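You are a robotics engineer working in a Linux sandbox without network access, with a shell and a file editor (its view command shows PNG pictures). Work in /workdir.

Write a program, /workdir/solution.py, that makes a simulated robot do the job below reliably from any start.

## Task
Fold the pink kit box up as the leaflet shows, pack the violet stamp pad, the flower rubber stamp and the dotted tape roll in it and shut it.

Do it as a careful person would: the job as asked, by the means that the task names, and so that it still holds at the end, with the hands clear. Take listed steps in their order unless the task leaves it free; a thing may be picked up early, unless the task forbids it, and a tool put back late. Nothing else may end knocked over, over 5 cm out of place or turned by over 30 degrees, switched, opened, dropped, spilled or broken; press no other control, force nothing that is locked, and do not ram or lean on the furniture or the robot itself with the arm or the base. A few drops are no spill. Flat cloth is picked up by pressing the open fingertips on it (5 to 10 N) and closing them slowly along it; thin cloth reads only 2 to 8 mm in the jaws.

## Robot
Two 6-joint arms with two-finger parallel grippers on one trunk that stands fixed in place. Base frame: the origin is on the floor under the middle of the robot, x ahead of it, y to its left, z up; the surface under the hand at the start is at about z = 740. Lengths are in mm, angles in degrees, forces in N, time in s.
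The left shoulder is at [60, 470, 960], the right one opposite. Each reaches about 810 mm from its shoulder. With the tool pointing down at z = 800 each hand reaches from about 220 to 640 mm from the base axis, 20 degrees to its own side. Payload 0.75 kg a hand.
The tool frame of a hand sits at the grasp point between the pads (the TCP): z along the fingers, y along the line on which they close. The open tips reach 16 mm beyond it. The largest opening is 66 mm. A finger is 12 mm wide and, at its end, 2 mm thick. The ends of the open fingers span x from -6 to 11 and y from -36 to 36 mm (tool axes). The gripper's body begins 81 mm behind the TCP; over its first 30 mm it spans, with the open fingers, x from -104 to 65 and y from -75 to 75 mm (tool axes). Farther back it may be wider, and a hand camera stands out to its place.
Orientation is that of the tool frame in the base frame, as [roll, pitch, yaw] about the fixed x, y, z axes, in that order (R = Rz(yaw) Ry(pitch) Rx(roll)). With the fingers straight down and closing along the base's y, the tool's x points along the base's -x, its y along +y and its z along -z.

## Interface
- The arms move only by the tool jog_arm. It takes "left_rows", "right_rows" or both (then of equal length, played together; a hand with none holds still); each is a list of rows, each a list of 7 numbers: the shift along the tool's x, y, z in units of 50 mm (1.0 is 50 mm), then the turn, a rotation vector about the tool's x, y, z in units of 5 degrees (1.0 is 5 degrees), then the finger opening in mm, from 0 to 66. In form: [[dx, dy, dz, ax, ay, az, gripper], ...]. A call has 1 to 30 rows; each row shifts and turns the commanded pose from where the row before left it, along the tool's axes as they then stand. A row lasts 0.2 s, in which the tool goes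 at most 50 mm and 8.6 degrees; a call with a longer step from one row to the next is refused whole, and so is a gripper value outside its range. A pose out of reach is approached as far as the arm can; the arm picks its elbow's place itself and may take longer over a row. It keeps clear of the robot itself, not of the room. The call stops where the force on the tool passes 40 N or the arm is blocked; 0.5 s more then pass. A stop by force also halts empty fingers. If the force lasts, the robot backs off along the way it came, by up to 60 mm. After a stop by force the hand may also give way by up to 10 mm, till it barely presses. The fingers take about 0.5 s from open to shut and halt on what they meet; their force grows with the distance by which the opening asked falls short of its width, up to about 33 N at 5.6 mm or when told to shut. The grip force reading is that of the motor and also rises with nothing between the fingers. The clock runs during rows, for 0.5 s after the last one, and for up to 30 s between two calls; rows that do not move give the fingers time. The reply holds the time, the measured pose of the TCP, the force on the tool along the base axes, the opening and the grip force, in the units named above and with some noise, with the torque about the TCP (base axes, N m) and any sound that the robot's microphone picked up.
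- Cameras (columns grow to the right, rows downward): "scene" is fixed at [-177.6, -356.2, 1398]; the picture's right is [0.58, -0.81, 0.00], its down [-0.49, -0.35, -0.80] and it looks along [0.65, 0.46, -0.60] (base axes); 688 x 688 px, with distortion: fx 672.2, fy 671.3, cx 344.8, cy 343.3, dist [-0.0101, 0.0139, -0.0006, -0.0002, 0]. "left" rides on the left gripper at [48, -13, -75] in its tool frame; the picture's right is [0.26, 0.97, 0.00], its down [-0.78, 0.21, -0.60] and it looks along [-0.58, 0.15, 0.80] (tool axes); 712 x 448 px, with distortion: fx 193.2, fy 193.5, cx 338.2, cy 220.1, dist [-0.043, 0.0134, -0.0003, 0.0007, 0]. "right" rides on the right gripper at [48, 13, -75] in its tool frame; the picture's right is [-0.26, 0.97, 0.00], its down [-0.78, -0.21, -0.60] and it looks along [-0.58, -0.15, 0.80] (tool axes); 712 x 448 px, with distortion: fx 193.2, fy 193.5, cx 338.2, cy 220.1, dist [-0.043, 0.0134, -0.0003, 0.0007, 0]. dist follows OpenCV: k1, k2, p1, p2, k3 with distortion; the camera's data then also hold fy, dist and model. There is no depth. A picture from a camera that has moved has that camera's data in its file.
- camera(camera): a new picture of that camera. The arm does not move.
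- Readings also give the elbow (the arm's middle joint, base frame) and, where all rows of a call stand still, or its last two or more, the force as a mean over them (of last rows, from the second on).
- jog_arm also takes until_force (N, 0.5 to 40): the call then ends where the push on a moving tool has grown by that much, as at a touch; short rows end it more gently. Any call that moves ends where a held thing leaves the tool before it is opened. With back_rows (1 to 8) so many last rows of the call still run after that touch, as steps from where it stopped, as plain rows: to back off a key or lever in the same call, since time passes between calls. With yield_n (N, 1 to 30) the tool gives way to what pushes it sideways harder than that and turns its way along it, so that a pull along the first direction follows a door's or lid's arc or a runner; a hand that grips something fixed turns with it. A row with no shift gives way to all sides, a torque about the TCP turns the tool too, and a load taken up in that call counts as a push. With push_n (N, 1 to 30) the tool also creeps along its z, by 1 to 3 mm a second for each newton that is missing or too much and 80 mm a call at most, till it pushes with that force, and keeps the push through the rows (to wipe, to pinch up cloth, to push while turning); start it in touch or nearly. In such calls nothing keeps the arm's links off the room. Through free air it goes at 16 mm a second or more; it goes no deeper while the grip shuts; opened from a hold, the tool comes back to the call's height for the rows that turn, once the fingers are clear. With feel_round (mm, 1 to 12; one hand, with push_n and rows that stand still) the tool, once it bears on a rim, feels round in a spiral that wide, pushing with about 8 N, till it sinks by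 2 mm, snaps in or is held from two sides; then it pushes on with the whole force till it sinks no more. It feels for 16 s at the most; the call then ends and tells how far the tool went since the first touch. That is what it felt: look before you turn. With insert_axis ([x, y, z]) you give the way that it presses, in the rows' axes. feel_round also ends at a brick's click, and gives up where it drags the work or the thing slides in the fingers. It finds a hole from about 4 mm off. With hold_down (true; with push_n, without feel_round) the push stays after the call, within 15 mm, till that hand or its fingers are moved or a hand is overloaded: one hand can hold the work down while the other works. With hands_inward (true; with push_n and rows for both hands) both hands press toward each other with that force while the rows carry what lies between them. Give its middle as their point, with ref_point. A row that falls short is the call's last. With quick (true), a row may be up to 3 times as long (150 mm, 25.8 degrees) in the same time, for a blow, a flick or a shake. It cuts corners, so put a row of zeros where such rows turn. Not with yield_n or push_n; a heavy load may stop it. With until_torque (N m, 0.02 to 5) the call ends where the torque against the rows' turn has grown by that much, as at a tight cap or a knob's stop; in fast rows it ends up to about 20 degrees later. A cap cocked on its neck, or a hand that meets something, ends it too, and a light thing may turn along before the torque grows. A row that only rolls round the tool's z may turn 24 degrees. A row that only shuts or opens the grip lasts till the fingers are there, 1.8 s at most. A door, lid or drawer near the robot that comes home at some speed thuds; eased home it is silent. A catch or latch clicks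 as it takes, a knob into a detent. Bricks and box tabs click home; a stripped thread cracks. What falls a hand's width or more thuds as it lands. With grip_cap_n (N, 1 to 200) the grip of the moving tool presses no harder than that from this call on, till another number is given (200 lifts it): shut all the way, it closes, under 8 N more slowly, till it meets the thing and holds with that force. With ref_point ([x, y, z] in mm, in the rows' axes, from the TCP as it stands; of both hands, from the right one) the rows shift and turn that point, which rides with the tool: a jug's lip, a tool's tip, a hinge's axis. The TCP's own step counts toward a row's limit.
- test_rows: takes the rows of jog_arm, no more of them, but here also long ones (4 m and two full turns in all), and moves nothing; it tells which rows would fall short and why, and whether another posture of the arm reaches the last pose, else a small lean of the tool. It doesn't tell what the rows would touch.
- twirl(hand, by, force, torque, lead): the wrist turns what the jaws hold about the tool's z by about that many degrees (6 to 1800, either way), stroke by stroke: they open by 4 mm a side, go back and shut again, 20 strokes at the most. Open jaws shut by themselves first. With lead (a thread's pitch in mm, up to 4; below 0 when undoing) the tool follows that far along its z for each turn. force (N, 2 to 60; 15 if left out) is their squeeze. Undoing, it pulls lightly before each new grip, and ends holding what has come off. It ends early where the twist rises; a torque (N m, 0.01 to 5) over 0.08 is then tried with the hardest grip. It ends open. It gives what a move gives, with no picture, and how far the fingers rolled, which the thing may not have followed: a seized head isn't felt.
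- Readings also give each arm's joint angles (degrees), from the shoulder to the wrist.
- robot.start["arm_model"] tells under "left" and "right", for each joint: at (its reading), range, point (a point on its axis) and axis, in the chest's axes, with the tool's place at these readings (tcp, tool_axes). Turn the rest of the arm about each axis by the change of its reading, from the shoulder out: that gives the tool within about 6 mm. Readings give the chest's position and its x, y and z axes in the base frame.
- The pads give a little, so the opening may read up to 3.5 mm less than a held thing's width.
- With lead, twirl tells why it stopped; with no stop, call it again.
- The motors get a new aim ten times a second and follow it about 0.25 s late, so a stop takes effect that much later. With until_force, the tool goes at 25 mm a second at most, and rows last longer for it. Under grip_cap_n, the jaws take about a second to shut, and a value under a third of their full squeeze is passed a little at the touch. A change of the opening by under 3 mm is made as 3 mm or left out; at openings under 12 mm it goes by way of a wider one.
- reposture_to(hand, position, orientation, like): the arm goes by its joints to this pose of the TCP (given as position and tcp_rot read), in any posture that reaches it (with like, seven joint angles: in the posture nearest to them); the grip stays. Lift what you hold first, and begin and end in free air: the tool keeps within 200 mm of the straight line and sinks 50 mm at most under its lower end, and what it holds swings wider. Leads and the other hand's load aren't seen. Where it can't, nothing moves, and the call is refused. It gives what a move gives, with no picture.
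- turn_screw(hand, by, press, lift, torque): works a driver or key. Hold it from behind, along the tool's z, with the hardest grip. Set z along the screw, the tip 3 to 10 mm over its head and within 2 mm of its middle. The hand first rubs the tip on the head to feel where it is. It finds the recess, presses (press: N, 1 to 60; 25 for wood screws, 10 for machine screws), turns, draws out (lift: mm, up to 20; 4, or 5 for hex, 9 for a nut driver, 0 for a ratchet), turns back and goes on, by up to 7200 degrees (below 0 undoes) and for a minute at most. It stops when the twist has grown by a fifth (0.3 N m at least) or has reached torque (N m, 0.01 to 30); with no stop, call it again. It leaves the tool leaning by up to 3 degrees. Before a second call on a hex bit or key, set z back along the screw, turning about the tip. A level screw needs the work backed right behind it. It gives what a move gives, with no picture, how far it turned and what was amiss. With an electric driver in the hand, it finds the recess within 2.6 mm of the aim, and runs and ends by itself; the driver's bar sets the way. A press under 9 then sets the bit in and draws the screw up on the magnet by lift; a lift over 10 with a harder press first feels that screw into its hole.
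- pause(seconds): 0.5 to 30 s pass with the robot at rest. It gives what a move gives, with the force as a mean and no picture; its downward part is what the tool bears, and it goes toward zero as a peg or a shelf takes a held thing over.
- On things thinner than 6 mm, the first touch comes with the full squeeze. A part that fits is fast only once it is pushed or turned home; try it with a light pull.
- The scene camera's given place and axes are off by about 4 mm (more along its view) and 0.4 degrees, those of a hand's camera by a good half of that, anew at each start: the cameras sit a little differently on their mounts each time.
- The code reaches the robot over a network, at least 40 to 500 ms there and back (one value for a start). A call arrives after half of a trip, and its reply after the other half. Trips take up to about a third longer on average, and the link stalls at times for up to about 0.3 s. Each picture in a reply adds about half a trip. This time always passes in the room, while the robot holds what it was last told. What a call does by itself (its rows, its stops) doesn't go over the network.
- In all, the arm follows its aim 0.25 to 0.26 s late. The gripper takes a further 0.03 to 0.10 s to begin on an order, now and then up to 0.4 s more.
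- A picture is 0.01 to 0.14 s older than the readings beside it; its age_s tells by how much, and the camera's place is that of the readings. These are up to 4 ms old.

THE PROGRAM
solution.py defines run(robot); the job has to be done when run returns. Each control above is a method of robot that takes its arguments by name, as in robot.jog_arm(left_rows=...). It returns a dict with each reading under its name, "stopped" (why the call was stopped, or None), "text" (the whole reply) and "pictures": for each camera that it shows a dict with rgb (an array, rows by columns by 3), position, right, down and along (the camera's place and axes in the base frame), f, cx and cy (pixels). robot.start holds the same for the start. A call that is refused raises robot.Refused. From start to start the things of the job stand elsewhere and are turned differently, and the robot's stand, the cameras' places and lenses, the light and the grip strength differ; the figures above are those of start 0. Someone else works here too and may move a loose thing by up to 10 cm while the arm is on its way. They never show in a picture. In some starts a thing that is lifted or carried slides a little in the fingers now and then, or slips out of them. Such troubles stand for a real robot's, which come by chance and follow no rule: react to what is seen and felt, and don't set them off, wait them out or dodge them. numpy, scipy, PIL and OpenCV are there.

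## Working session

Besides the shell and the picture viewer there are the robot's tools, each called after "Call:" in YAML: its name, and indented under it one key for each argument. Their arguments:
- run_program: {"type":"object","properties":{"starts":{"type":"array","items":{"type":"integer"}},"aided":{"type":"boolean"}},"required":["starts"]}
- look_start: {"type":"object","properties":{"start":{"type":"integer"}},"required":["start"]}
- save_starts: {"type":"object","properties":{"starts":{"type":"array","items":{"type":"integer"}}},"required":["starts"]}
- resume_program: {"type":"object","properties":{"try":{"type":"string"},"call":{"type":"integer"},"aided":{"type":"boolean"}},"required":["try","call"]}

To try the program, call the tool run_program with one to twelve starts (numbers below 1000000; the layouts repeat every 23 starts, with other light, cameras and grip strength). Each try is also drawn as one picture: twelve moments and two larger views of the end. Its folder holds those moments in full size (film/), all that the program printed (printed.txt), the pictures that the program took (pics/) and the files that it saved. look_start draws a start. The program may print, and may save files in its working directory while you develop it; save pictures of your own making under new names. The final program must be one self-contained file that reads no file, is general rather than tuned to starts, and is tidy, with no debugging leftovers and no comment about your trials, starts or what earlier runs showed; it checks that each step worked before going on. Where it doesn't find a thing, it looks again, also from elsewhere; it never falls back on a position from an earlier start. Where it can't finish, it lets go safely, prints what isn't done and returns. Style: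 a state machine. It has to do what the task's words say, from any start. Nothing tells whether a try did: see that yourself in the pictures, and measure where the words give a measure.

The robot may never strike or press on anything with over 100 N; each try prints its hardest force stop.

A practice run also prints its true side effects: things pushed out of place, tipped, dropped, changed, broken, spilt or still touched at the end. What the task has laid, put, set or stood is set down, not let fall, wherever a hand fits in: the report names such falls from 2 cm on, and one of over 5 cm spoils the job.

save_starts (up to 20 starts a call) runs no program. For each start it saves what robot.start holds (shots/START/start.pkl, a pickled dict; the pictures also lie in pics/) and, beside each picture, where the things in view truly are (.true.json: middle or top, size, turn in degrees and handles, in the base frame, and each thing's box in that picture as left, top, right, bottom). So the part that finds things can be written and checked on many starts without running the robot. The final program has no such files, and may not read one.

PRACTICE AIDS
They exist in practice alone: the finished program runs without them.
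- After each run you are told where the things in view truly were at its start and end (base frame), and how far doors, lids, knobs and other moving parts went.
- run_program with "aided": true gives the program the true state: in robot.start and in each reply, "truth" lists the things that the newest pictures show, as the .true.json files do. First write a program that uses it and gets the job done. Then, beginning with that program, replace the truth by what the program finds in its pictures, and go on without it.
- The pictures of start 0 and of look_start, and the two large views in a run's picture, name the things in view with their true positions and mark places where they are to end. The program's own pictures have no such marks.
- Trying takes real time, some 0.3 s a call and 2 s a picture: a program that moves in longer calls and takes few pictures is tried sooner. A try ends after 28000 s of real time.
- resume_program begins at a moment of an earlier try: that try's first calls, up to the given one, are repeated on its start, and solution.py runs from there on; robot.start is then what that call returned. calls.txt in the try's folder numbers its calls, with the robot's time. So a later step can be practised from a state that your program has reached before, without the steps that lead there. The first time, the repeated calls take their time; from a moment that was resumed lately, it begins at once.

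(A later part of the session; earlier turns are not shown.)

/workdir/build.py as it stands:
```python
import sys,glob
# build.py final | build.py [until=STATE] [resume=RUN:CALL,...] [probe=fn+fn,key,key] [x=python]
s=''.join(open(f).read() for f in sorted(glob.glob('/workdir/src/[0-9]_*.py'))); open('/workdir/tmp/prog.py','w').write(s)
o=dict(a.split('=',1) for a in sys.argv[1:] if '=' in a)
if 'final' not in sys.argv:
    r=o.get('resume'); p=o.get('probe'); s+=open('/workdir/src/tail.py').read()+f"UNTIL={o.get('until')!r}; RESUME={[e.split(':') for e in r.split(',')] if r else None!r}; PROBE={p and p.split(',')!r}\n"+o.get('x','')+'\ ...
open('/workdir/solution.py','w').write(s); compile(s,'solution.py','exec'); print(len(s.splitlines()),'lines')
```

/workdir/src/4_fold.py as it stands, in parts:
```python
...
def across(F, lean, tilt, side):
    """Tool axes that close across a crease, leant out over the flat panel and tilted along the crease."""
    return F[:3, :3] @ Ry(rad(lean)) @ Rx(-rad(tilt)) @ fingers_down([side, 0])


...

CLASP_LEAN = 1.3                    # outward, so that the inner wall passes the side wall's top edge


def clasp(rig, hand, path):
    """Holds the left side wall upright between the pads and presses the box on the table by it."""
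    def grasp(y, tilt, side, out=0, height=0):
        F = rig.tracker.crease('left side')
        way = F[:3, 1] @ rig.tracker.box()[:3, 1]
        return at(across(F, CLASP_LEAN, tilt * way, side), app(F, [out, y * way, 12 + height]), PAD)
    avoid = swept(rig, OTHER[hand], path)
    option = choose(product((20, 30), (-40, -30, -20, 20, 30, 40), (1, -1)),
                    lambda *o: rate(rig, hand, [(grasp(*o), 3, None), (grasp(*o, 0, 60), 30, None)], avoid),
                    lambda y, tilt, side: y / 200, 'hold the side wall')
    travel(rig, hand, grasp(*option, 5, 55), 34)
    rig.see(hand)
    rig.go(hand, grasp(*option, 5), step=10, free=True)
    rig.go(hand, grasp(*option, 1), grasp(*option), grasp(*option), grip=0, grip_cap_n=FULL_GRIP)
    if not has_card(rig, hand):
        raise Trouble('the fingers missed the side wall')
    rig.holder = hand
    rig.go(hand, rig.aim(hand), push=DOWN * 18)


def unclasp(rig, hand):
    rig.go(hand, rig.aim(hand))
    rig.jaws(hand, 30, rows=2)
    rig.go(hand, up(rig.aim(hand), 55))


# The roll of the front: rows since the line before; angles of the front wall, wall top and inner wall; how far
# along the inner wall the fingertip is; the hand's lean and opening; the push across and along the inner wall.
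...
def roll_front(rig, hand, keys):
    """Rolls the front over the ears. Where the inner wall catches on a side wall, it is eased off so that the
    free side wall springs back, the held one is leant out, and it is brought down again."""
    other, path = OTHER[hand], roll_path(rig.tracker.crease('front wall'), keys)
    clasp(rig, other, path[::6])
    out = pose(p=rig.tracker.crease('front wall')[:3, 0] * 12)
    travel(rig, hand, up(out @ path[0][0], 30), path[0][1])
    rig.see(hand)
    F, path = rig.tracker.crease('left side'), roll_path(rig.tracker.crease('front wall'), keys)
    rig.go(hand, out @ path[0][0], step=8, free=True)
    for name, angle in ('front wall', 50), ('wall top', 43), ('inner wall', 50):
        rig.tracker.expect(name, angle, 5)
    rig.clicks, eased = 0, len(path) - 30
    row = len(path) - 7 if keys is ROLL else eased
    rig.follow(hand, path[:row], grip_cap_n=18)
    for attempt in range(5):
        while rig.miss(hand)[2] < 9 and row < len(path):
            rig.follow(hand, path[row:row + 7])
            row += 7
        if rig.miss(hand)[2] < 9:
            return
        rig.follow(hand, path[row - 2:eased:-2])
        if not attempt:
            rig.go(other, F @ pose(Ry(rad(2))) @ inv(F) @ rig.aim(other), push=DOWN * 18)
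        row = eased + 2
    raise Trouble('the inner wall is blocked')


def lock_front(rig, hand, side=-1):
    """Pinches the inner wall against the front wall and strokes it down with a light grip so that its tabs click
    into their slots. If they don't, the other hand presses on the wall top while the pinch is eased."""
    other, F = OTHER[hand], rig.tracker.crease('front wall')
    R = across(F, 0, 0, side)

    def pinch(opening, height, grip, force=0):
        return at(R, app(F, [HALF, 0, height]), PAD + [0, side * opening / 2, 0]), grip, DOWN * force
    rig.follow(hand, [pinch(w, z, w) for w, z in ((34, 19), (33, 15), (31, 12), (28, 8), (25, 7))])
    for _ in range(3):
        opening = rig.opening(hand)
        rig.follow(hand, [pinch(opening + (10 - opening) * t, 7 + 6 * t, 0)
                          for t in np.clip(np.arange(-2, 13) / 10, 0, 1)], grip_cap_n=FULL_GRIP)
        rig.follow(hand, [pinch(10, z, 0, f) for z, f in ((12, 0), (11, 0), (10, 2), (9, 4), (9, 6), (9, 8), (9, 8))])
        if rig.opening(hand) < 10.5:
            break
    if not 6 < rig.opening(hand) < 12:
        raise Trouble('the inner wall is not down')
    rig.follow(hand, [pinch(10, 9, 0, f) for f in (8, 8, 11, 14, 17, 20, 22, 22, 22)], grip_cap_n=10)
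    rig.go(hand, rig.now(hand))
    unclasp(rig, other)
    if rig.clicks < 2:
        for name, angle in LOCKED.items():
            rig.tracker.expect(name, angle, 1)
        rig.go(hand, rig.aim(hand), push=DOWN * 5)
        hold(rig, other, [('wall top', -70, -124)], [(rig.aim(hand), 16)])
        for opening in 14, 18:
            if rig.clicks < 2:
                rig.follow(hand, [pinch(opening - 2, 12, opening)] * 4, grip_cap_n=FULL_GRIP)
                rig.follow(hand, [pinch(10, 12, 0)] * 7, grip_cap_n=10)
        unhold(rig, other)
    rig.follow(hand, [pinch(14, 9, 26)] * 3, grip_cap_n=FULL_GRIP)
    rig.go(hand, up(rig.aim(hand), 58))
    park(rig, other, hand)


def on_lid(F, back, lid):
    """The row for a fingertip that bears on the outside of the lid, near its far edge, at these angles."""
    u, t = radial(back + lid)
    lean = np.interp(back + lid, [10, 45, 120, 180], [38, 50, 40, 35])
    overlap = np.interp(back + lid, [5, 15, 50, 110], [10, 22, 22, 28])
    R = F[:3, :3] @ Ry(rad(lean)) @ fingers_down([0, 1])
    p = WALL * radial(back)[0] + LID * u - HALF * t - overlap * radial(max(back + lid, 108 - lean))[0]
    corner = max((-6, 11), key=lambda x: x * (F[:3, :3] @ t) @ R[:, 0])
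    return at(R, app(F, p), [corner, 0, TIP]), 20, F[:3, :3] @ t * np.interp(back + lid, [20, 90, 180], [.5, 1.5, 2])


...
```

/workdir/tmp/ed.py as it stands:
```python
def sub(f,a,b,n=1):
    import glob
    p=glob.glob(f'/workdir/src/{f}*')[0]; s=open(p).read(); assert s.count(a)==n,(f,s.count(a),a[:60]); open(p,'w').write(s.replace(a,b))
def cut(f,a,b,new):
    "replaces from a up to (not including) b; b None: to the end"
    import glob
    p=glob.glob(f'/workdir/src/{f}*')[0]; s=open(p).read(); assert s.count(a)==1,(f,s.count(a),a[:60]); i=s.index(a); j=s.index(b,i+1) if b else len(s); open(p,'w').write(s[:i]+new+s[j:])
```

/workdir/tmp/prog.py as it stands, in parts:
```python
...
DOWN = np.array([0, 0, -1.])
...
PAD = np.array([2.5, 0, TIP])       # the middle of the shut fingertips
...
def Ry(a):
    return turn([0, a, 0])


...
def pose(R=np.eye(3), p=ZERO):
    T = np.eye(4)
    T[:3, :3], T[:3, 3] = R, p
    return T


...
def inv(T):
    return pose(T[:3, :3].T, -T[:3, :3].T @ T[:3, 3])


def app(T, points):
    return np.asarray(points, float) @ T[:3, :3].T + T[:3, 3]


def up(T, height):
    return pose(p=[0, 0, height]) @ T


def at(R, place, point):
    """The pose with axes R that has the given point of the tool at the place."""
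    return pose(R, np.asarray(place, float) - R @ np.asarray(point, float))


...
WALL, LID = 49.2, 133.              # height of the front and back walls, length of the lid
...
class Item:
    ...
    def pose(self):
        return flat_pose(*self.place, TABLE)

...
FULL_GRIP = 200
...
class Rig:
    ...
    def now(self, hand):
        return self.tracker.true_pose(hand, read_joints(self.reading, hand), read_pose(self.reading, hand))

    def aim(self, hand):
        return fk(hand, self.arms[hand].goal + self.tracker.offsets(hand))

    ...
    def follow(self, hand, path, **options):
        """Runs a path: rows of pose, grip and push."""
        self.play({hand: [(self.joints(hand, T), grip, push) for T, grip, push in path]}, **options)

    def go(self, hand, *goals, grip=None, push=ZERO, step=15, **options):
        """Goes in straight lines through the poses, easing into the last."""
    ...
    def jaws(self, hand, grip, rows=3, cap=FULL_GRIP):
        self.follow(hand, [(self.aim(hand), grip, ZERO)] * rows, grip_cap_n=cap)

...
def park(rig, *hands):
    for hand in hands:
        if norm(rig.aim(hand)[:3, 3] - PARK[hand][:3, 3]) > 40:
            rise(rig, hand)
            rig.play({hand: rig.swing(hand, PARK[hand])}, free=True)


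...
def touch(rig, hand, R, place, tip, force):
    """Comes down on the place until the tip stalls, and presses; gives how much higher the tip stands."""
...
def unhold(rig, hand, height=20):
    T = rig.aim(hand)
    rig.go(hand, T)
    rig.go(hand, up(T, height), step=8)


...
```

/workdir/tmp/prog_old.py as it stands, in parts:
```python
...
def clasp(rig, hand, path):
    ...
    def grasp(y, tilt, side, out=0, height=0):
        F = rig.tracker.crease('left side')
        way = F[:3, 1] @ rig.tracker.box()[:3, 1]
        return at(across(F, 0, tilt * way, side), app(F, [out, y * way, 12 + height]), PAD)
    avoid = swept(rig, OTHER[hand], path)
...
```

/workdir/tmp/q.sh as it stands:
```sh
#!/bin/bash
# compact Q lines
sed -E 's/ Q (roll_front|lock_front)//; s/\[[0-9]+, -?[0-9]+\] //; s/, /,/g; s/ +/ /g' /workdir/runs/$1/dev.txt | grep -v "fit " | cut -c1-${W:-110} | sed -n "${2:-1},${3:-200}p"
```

```bash
cd /workdir; cat > tmp/e.py <<'E'
from ed import *
cut('4','CLASP_LEAN = 1.3','def clasp','')
sub('4','across(F, CLASP_LEAN, tilt','across(F, 0, tilt')
cut('4','def unclasp(rig, hand):','# The roll of the front','')
sub('4','''    """Rolls the front over the ears. Where the inner wall catches on a side wall, it is eased off so that the
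    free side wall springs back, the held one is leant out, and it is brought down again."""''','''    """Rolls the front over the ears. Where the inner wall catches on a side wall, it is eased off so that the
    free side wall springs back, the held one is leant a little, and it is brought down again."""''')
sub('4','''    for attempt in range(5):
        while''','''    for lean in 2, -2, 2, -3, 0:
        while''')
sub('4','''        if not attempt:
            rig.go(other, F @ pose(Ry(rad(2))) @ inv(F) @ rig.aim(other), push=DOWN * 18)
''','''        rig.go(other, F @ pose(Ry(rad(lean))) @ inv(F) @ rig.aim(other), push=DOWN * 18)
''')
sub('4','''    """Pinches the inner wall against the front wall and strokes it down with a light grip so that its tabs click
    into their slots. If they don't, the other hand presses on the wall top while the pinch is eased."""''','''    """Pinches the inner wall against the front wall, frees the side wall, strokes the inner wall down with
    a light grip so that its tabs find their slots, and presses on the wall top till they click."""''')
cut('4','''    rig.follow(hand, [pinch(10, 9, 0, f) for f in (8, 8, 11''','def on_lid','''    rig.go(other, rig.aim(other))
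    rig.jaws(other, 30, rows=2)
    rig.go(other, up(rig.aim(other), 55))
    rig.follow(hand, [pinch(10, 9, 0, f) for f in (8, 8, 11, 14, 17, 20, 22, 22, 22)], grip_cap_n=10)
    rig.go(hand, rig.now(hand))
    rig.follow(hand, [pinch(10, 9, 26)] * 3, grip_cap_n=FULL_GRIP)
    rig.go(hand, up(rig.aim(hand), 58))
    park(rig, other)
    for along in 0, 45, -45:
        if rig.clicks < 2:
            place = app(F, [-3.5, along, WALL + 3])
            rig.go(hand, *[at(R, place + [0, 0, 12], PAD)] * 2, grip=0, free=True)
            touch(rig, hand, R, place, PAD, 20)
            unhold(rig, hand)
    park(rig, hand)


''')
sub('4','rig.follow(hand, [pinch(10, 9, 26)] * 3, grip_cap_n=FULL_GRIP)','rig.jaws(hand, 26)')
sub('4','''    rig.go(hand, up(rig.aim(hand), 58))
''','''    rig.go(hand, pinch(10, 9, 26)[0], pinch(10, 67, 26)[0])
''')
E
cd tmp && python3 e.py && cd .. && cat > tmp/x1.py <<'E'
PLAYP=[('roll_front+lock_front','front wall,wall top,inner,side')]
TRIES=2
E
python3 build.py "until=fold the left wing" resume=055_start15:377 "x=exec(open('/workdir/tmp/x1.py').read())"
```

```text
2057 lines
```

Call:
resume_program:
  try: "055_start15"
  call: 377
  aided: true

```text
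start 15: the program ran to its end; ended at 1105 s after 87 calls; force stops 0; side effects: none; picture: runs/058_start15/film.png
truly, at the start (base frame, mm): pink kit box middle [465.0, 154.0, 741.0], turned 1.0 degrees; violet stamp pad middle [375.0, -139.0, 748.0], turned -142.0 degrees; pink kit box inside top [465.0, 155.0, 743.0], turned 1.0 degrees; flower rubber stamp middle [532.0, -223.0, 749.0], turned -42.0 degrees; dotted tape roll middle [605.0, -101.0, 749.0], turned -45.0 degrees; pink kit box left side middle [349.0, 152.0, 741.0], turned to 0.0 degrees (shut 90.0, open 0.0); pink kit box left back ear middle [347.0, 247.0, 741.0], turned to 0.0 degrees (shut 90.0, open 0.0); pink kit box left front ear middle [350.0, 54.0, 741.0], turned to -0.0 degrees (shut 90.0, open 0.0); pink kit box back wall middle [463.0, 250.0, 741.0], turned to -0.0 degrees (shut 90.0, open 0.0); pink kit box front wall middle [466.0, 58.0, 741.0], turned to -0.0 degrees (shut 90.0, open 0.0); pink kit box wall top middle [467.0, 30.0, 741.0], turned to -0.0 degrees (shut 90.0, open 0.0); pink kit box left lid wing middle [356.0, 342.0, 741.0], turned to 0.0 degrees (shut 90.0, open 0.0); pink kit box inner wall middle [467.0, 2.0, 741.0], turned to -0.0 degrees (shut 90.0, open 0.0); pink kit box lid middle [461.0, 341.0, 741.0], turned to -0.0 degrees (shut 90.0, open 0.0); pink kit box right side middle [581.0, 156.0, 741.0], turned to 0.0 degrees (shut 90.0, open 0.0); pink kit box right back ear middle [579.0, 251.0, 741.0], turned to 0.0 degrees (shut 90.0, open 0.0)
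truly, at the end (base frame, mm): pink kit box middle [388.0, -66.0, 742.0], turned -2.0 degrees; violet stamp pad middle [505.0, -327.0, 748.0], turned -179.0 degrees; pink kit box inside top [388.0, -64.0, 743.0], turned -2.0 degrees; flower rubber stamp middle [532.0, -223.0, 749.0], turned -42.0 degrees; dotted tape roll middle [605.0, -101.0, 749.0], turned -45.0 degrees; pink kit box wall top middle [385.0, -134.0, 791.0], turned to 80.3 degrees (shut 90.0, open 0.0); pink kit box front wall middle [385.0, -138.0, 766.0], turned to 89.5 degrees (shut 90.0, open 0.0); pink kit box inner wall middle [386.0, -131.0, 768.0], turned to 98.7 degrees (shut 90.0, open 0.0); pink kit box left front ear middle [323.0, -132.0, 767.0], turned to 89.6 degrees (shut 90.0, open 0.0); pink kit box right side middle [480.0, -70.0, 766.0], turned to 88.7 degrees (shut 90.0, open 0.0); pink kit box left side middle [296.0, -62.0, 766.0], turned to 88.7 degrees (shut 90.0, open 0.0); pink kit box right back ear middle [456.0, 1.0, 767.0], turned to 86.9 degrees (shut 90.0, open 0.0); pink kit box left back ear middle [327.0, 6.0, 767.0], turned to 87.0 degrees (shut 90.0, open 0.0); pink kit box back wall middle [392.0, 30.0, 742.0], turned to 0.0 degrees (shut 90.0, open 0.0); pink kit box lid flap middle [400.0, 208.0, 742.0], turned to 0.0 degrees (shut 90.0, open 0.0); pink kit box lid middle [396.0, 121.0, 742.0], turned to -0.0 degrees (shut 90.0, open 0.0)
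truly, parts that move: pink kit box left side turns from 90 (shut) to 0 (open) degrees: 0 at the start, 0 to 136.2 on the way, 88.7 at the end; pink kit box left back ear turns from 90 (shut) to 0 (open) degrees: 0 at the start, -3.4 to 146.2 on the way, 87 at the end; pink kit box left front ear turns from 90 (shut) to 0 (open) degrees: -0 at the start, -3.4 to 146.2 on the way, 89.6 at the end; pink kit box back wall turns from 90 (shut) to 0 (open) degrees: -0 at the start, -0.8 to 0.7 on the way, 0 at the end; pink kit box front wall turns from 90 (shut) to 0 (open) degrees: -0 at the start, -0.1 to 91.3 on the way, 89.5 at the end; pink kit box wall top turns from 90 (shut) to 0 (open) degrees: -0 at the start, -0 to 96.7 on the way, 80.3 at the end; pink kit box left lid wing turns from 90 (shut) to 0 (open) degrees: 0 at the start, 0 to 0 on the way, 0 at the end; pink kit box inner wall turns from 90 (shut) to 0 (open) degrees: -0 at the start, -0 to 109.2 on the way, 98.7 at the end
```

```bash
cd /workdir; tmp/q.sh 058_start15 | head -60
```

```text
377 resumed
377 == fold the front 0
381 insp [395,-63,-3] wt -2/-0.0
400 pry
405 insp [396,-57,-3] wt 12/13.5
410 fw=-0 iw=3 ls=81 wt=14 l:F[0,0,3]m[-1,1,-1]
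412 fw=-0 iw=3 ls=90 wt=14 l:F[-6,9,3]m[-3,-2,0]
414 fw=0 iw=3 ls=92 wt=13 l:F[-1,0,17]m[-4,-1,-3]
419 fw=0 iw=3 ls=92 wt=13 r:F[-5,-1,4]m[0,0,-1]
422 fw=91 iw=15 ls=91 rs=89 wt=79 r:F[-8,-10,10]m[4,-8,1]
424 fw=91 iw=16 ls=91 rs=92 wt=85 r:F[-10,-11,19]m[5,1,13]
426 fw=85 iw=8 ls=92 rs=84 wt=61 r:F[7,6,-2]m[-3,0,-3]
428 fw=85 iw=8 ls=92 rs=84 wt=61 l:F[4,-8,8]m[-1,1,-3]
430 fw=84 iw=10 ls=88 rs=84 wt=70 r:F[-4,-5,4]m[2,-3,-1]
432 fw=84 iw=12 ls=88 rs=87 wt=82 r:F[-5,-6,5]m[1,-4,-3]
434 fw=86 iw=16 ls=88 rs=88 wt=86 r:F[-6,-6,7]m[1,-2,-1]
436 fw=88 iw=32 ls=90 rs=89 wt=91 r:F[-6,-5,6]m[1,2,2]
438 fw=89 iw=58 ls=90 rs=90 wt=97 r:F[4,6,2]m[1,2,6]
440 fw=90 iw=109 ls=90 rs=88 wt=71 r:F[7,9,-2]m[-1,2,2]
442 fw=90 iw=109 ls=88 rs=88 wt=71 r:F[-4,1,17]m[-1,2,5]
444 fw=90 iw=108 ls=88 rs=88 wt=72 l:F[-6,9,-5]m[-3,2,-1]
446 fw=90 iw=108 ls=88 rs=88 wt=72 l:F[0,0,-3]m[0,-5,5]
448 fw=90 iw=108 ls=88 rs=88 wt=72 l:F[2,-1,-5]m[-1,-2,0]
449 heard: click,click
450 fw=90 iw=100 ls=89 rs=89 wt=81 r:F[5,7,12]m[-4,-3,-11]
452 fw=90 iw=100 ls=89 rs=89 wt=81 r:F[4,4,4]m[0,-1,-1]
454 fw=90 iw=99 ls=89 rs=89 wt=80 r:F[4,2,4]m[-1,-2,-3]
456 fw=90 iw=99 ls=89 rs=89 wt=80 r:F[0,0,-5]m[-2,-2,-2]
464 insp [383,-63,-2] fw 94/89.5 iw 97/98.7
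464 == fold the left wing 1105
```

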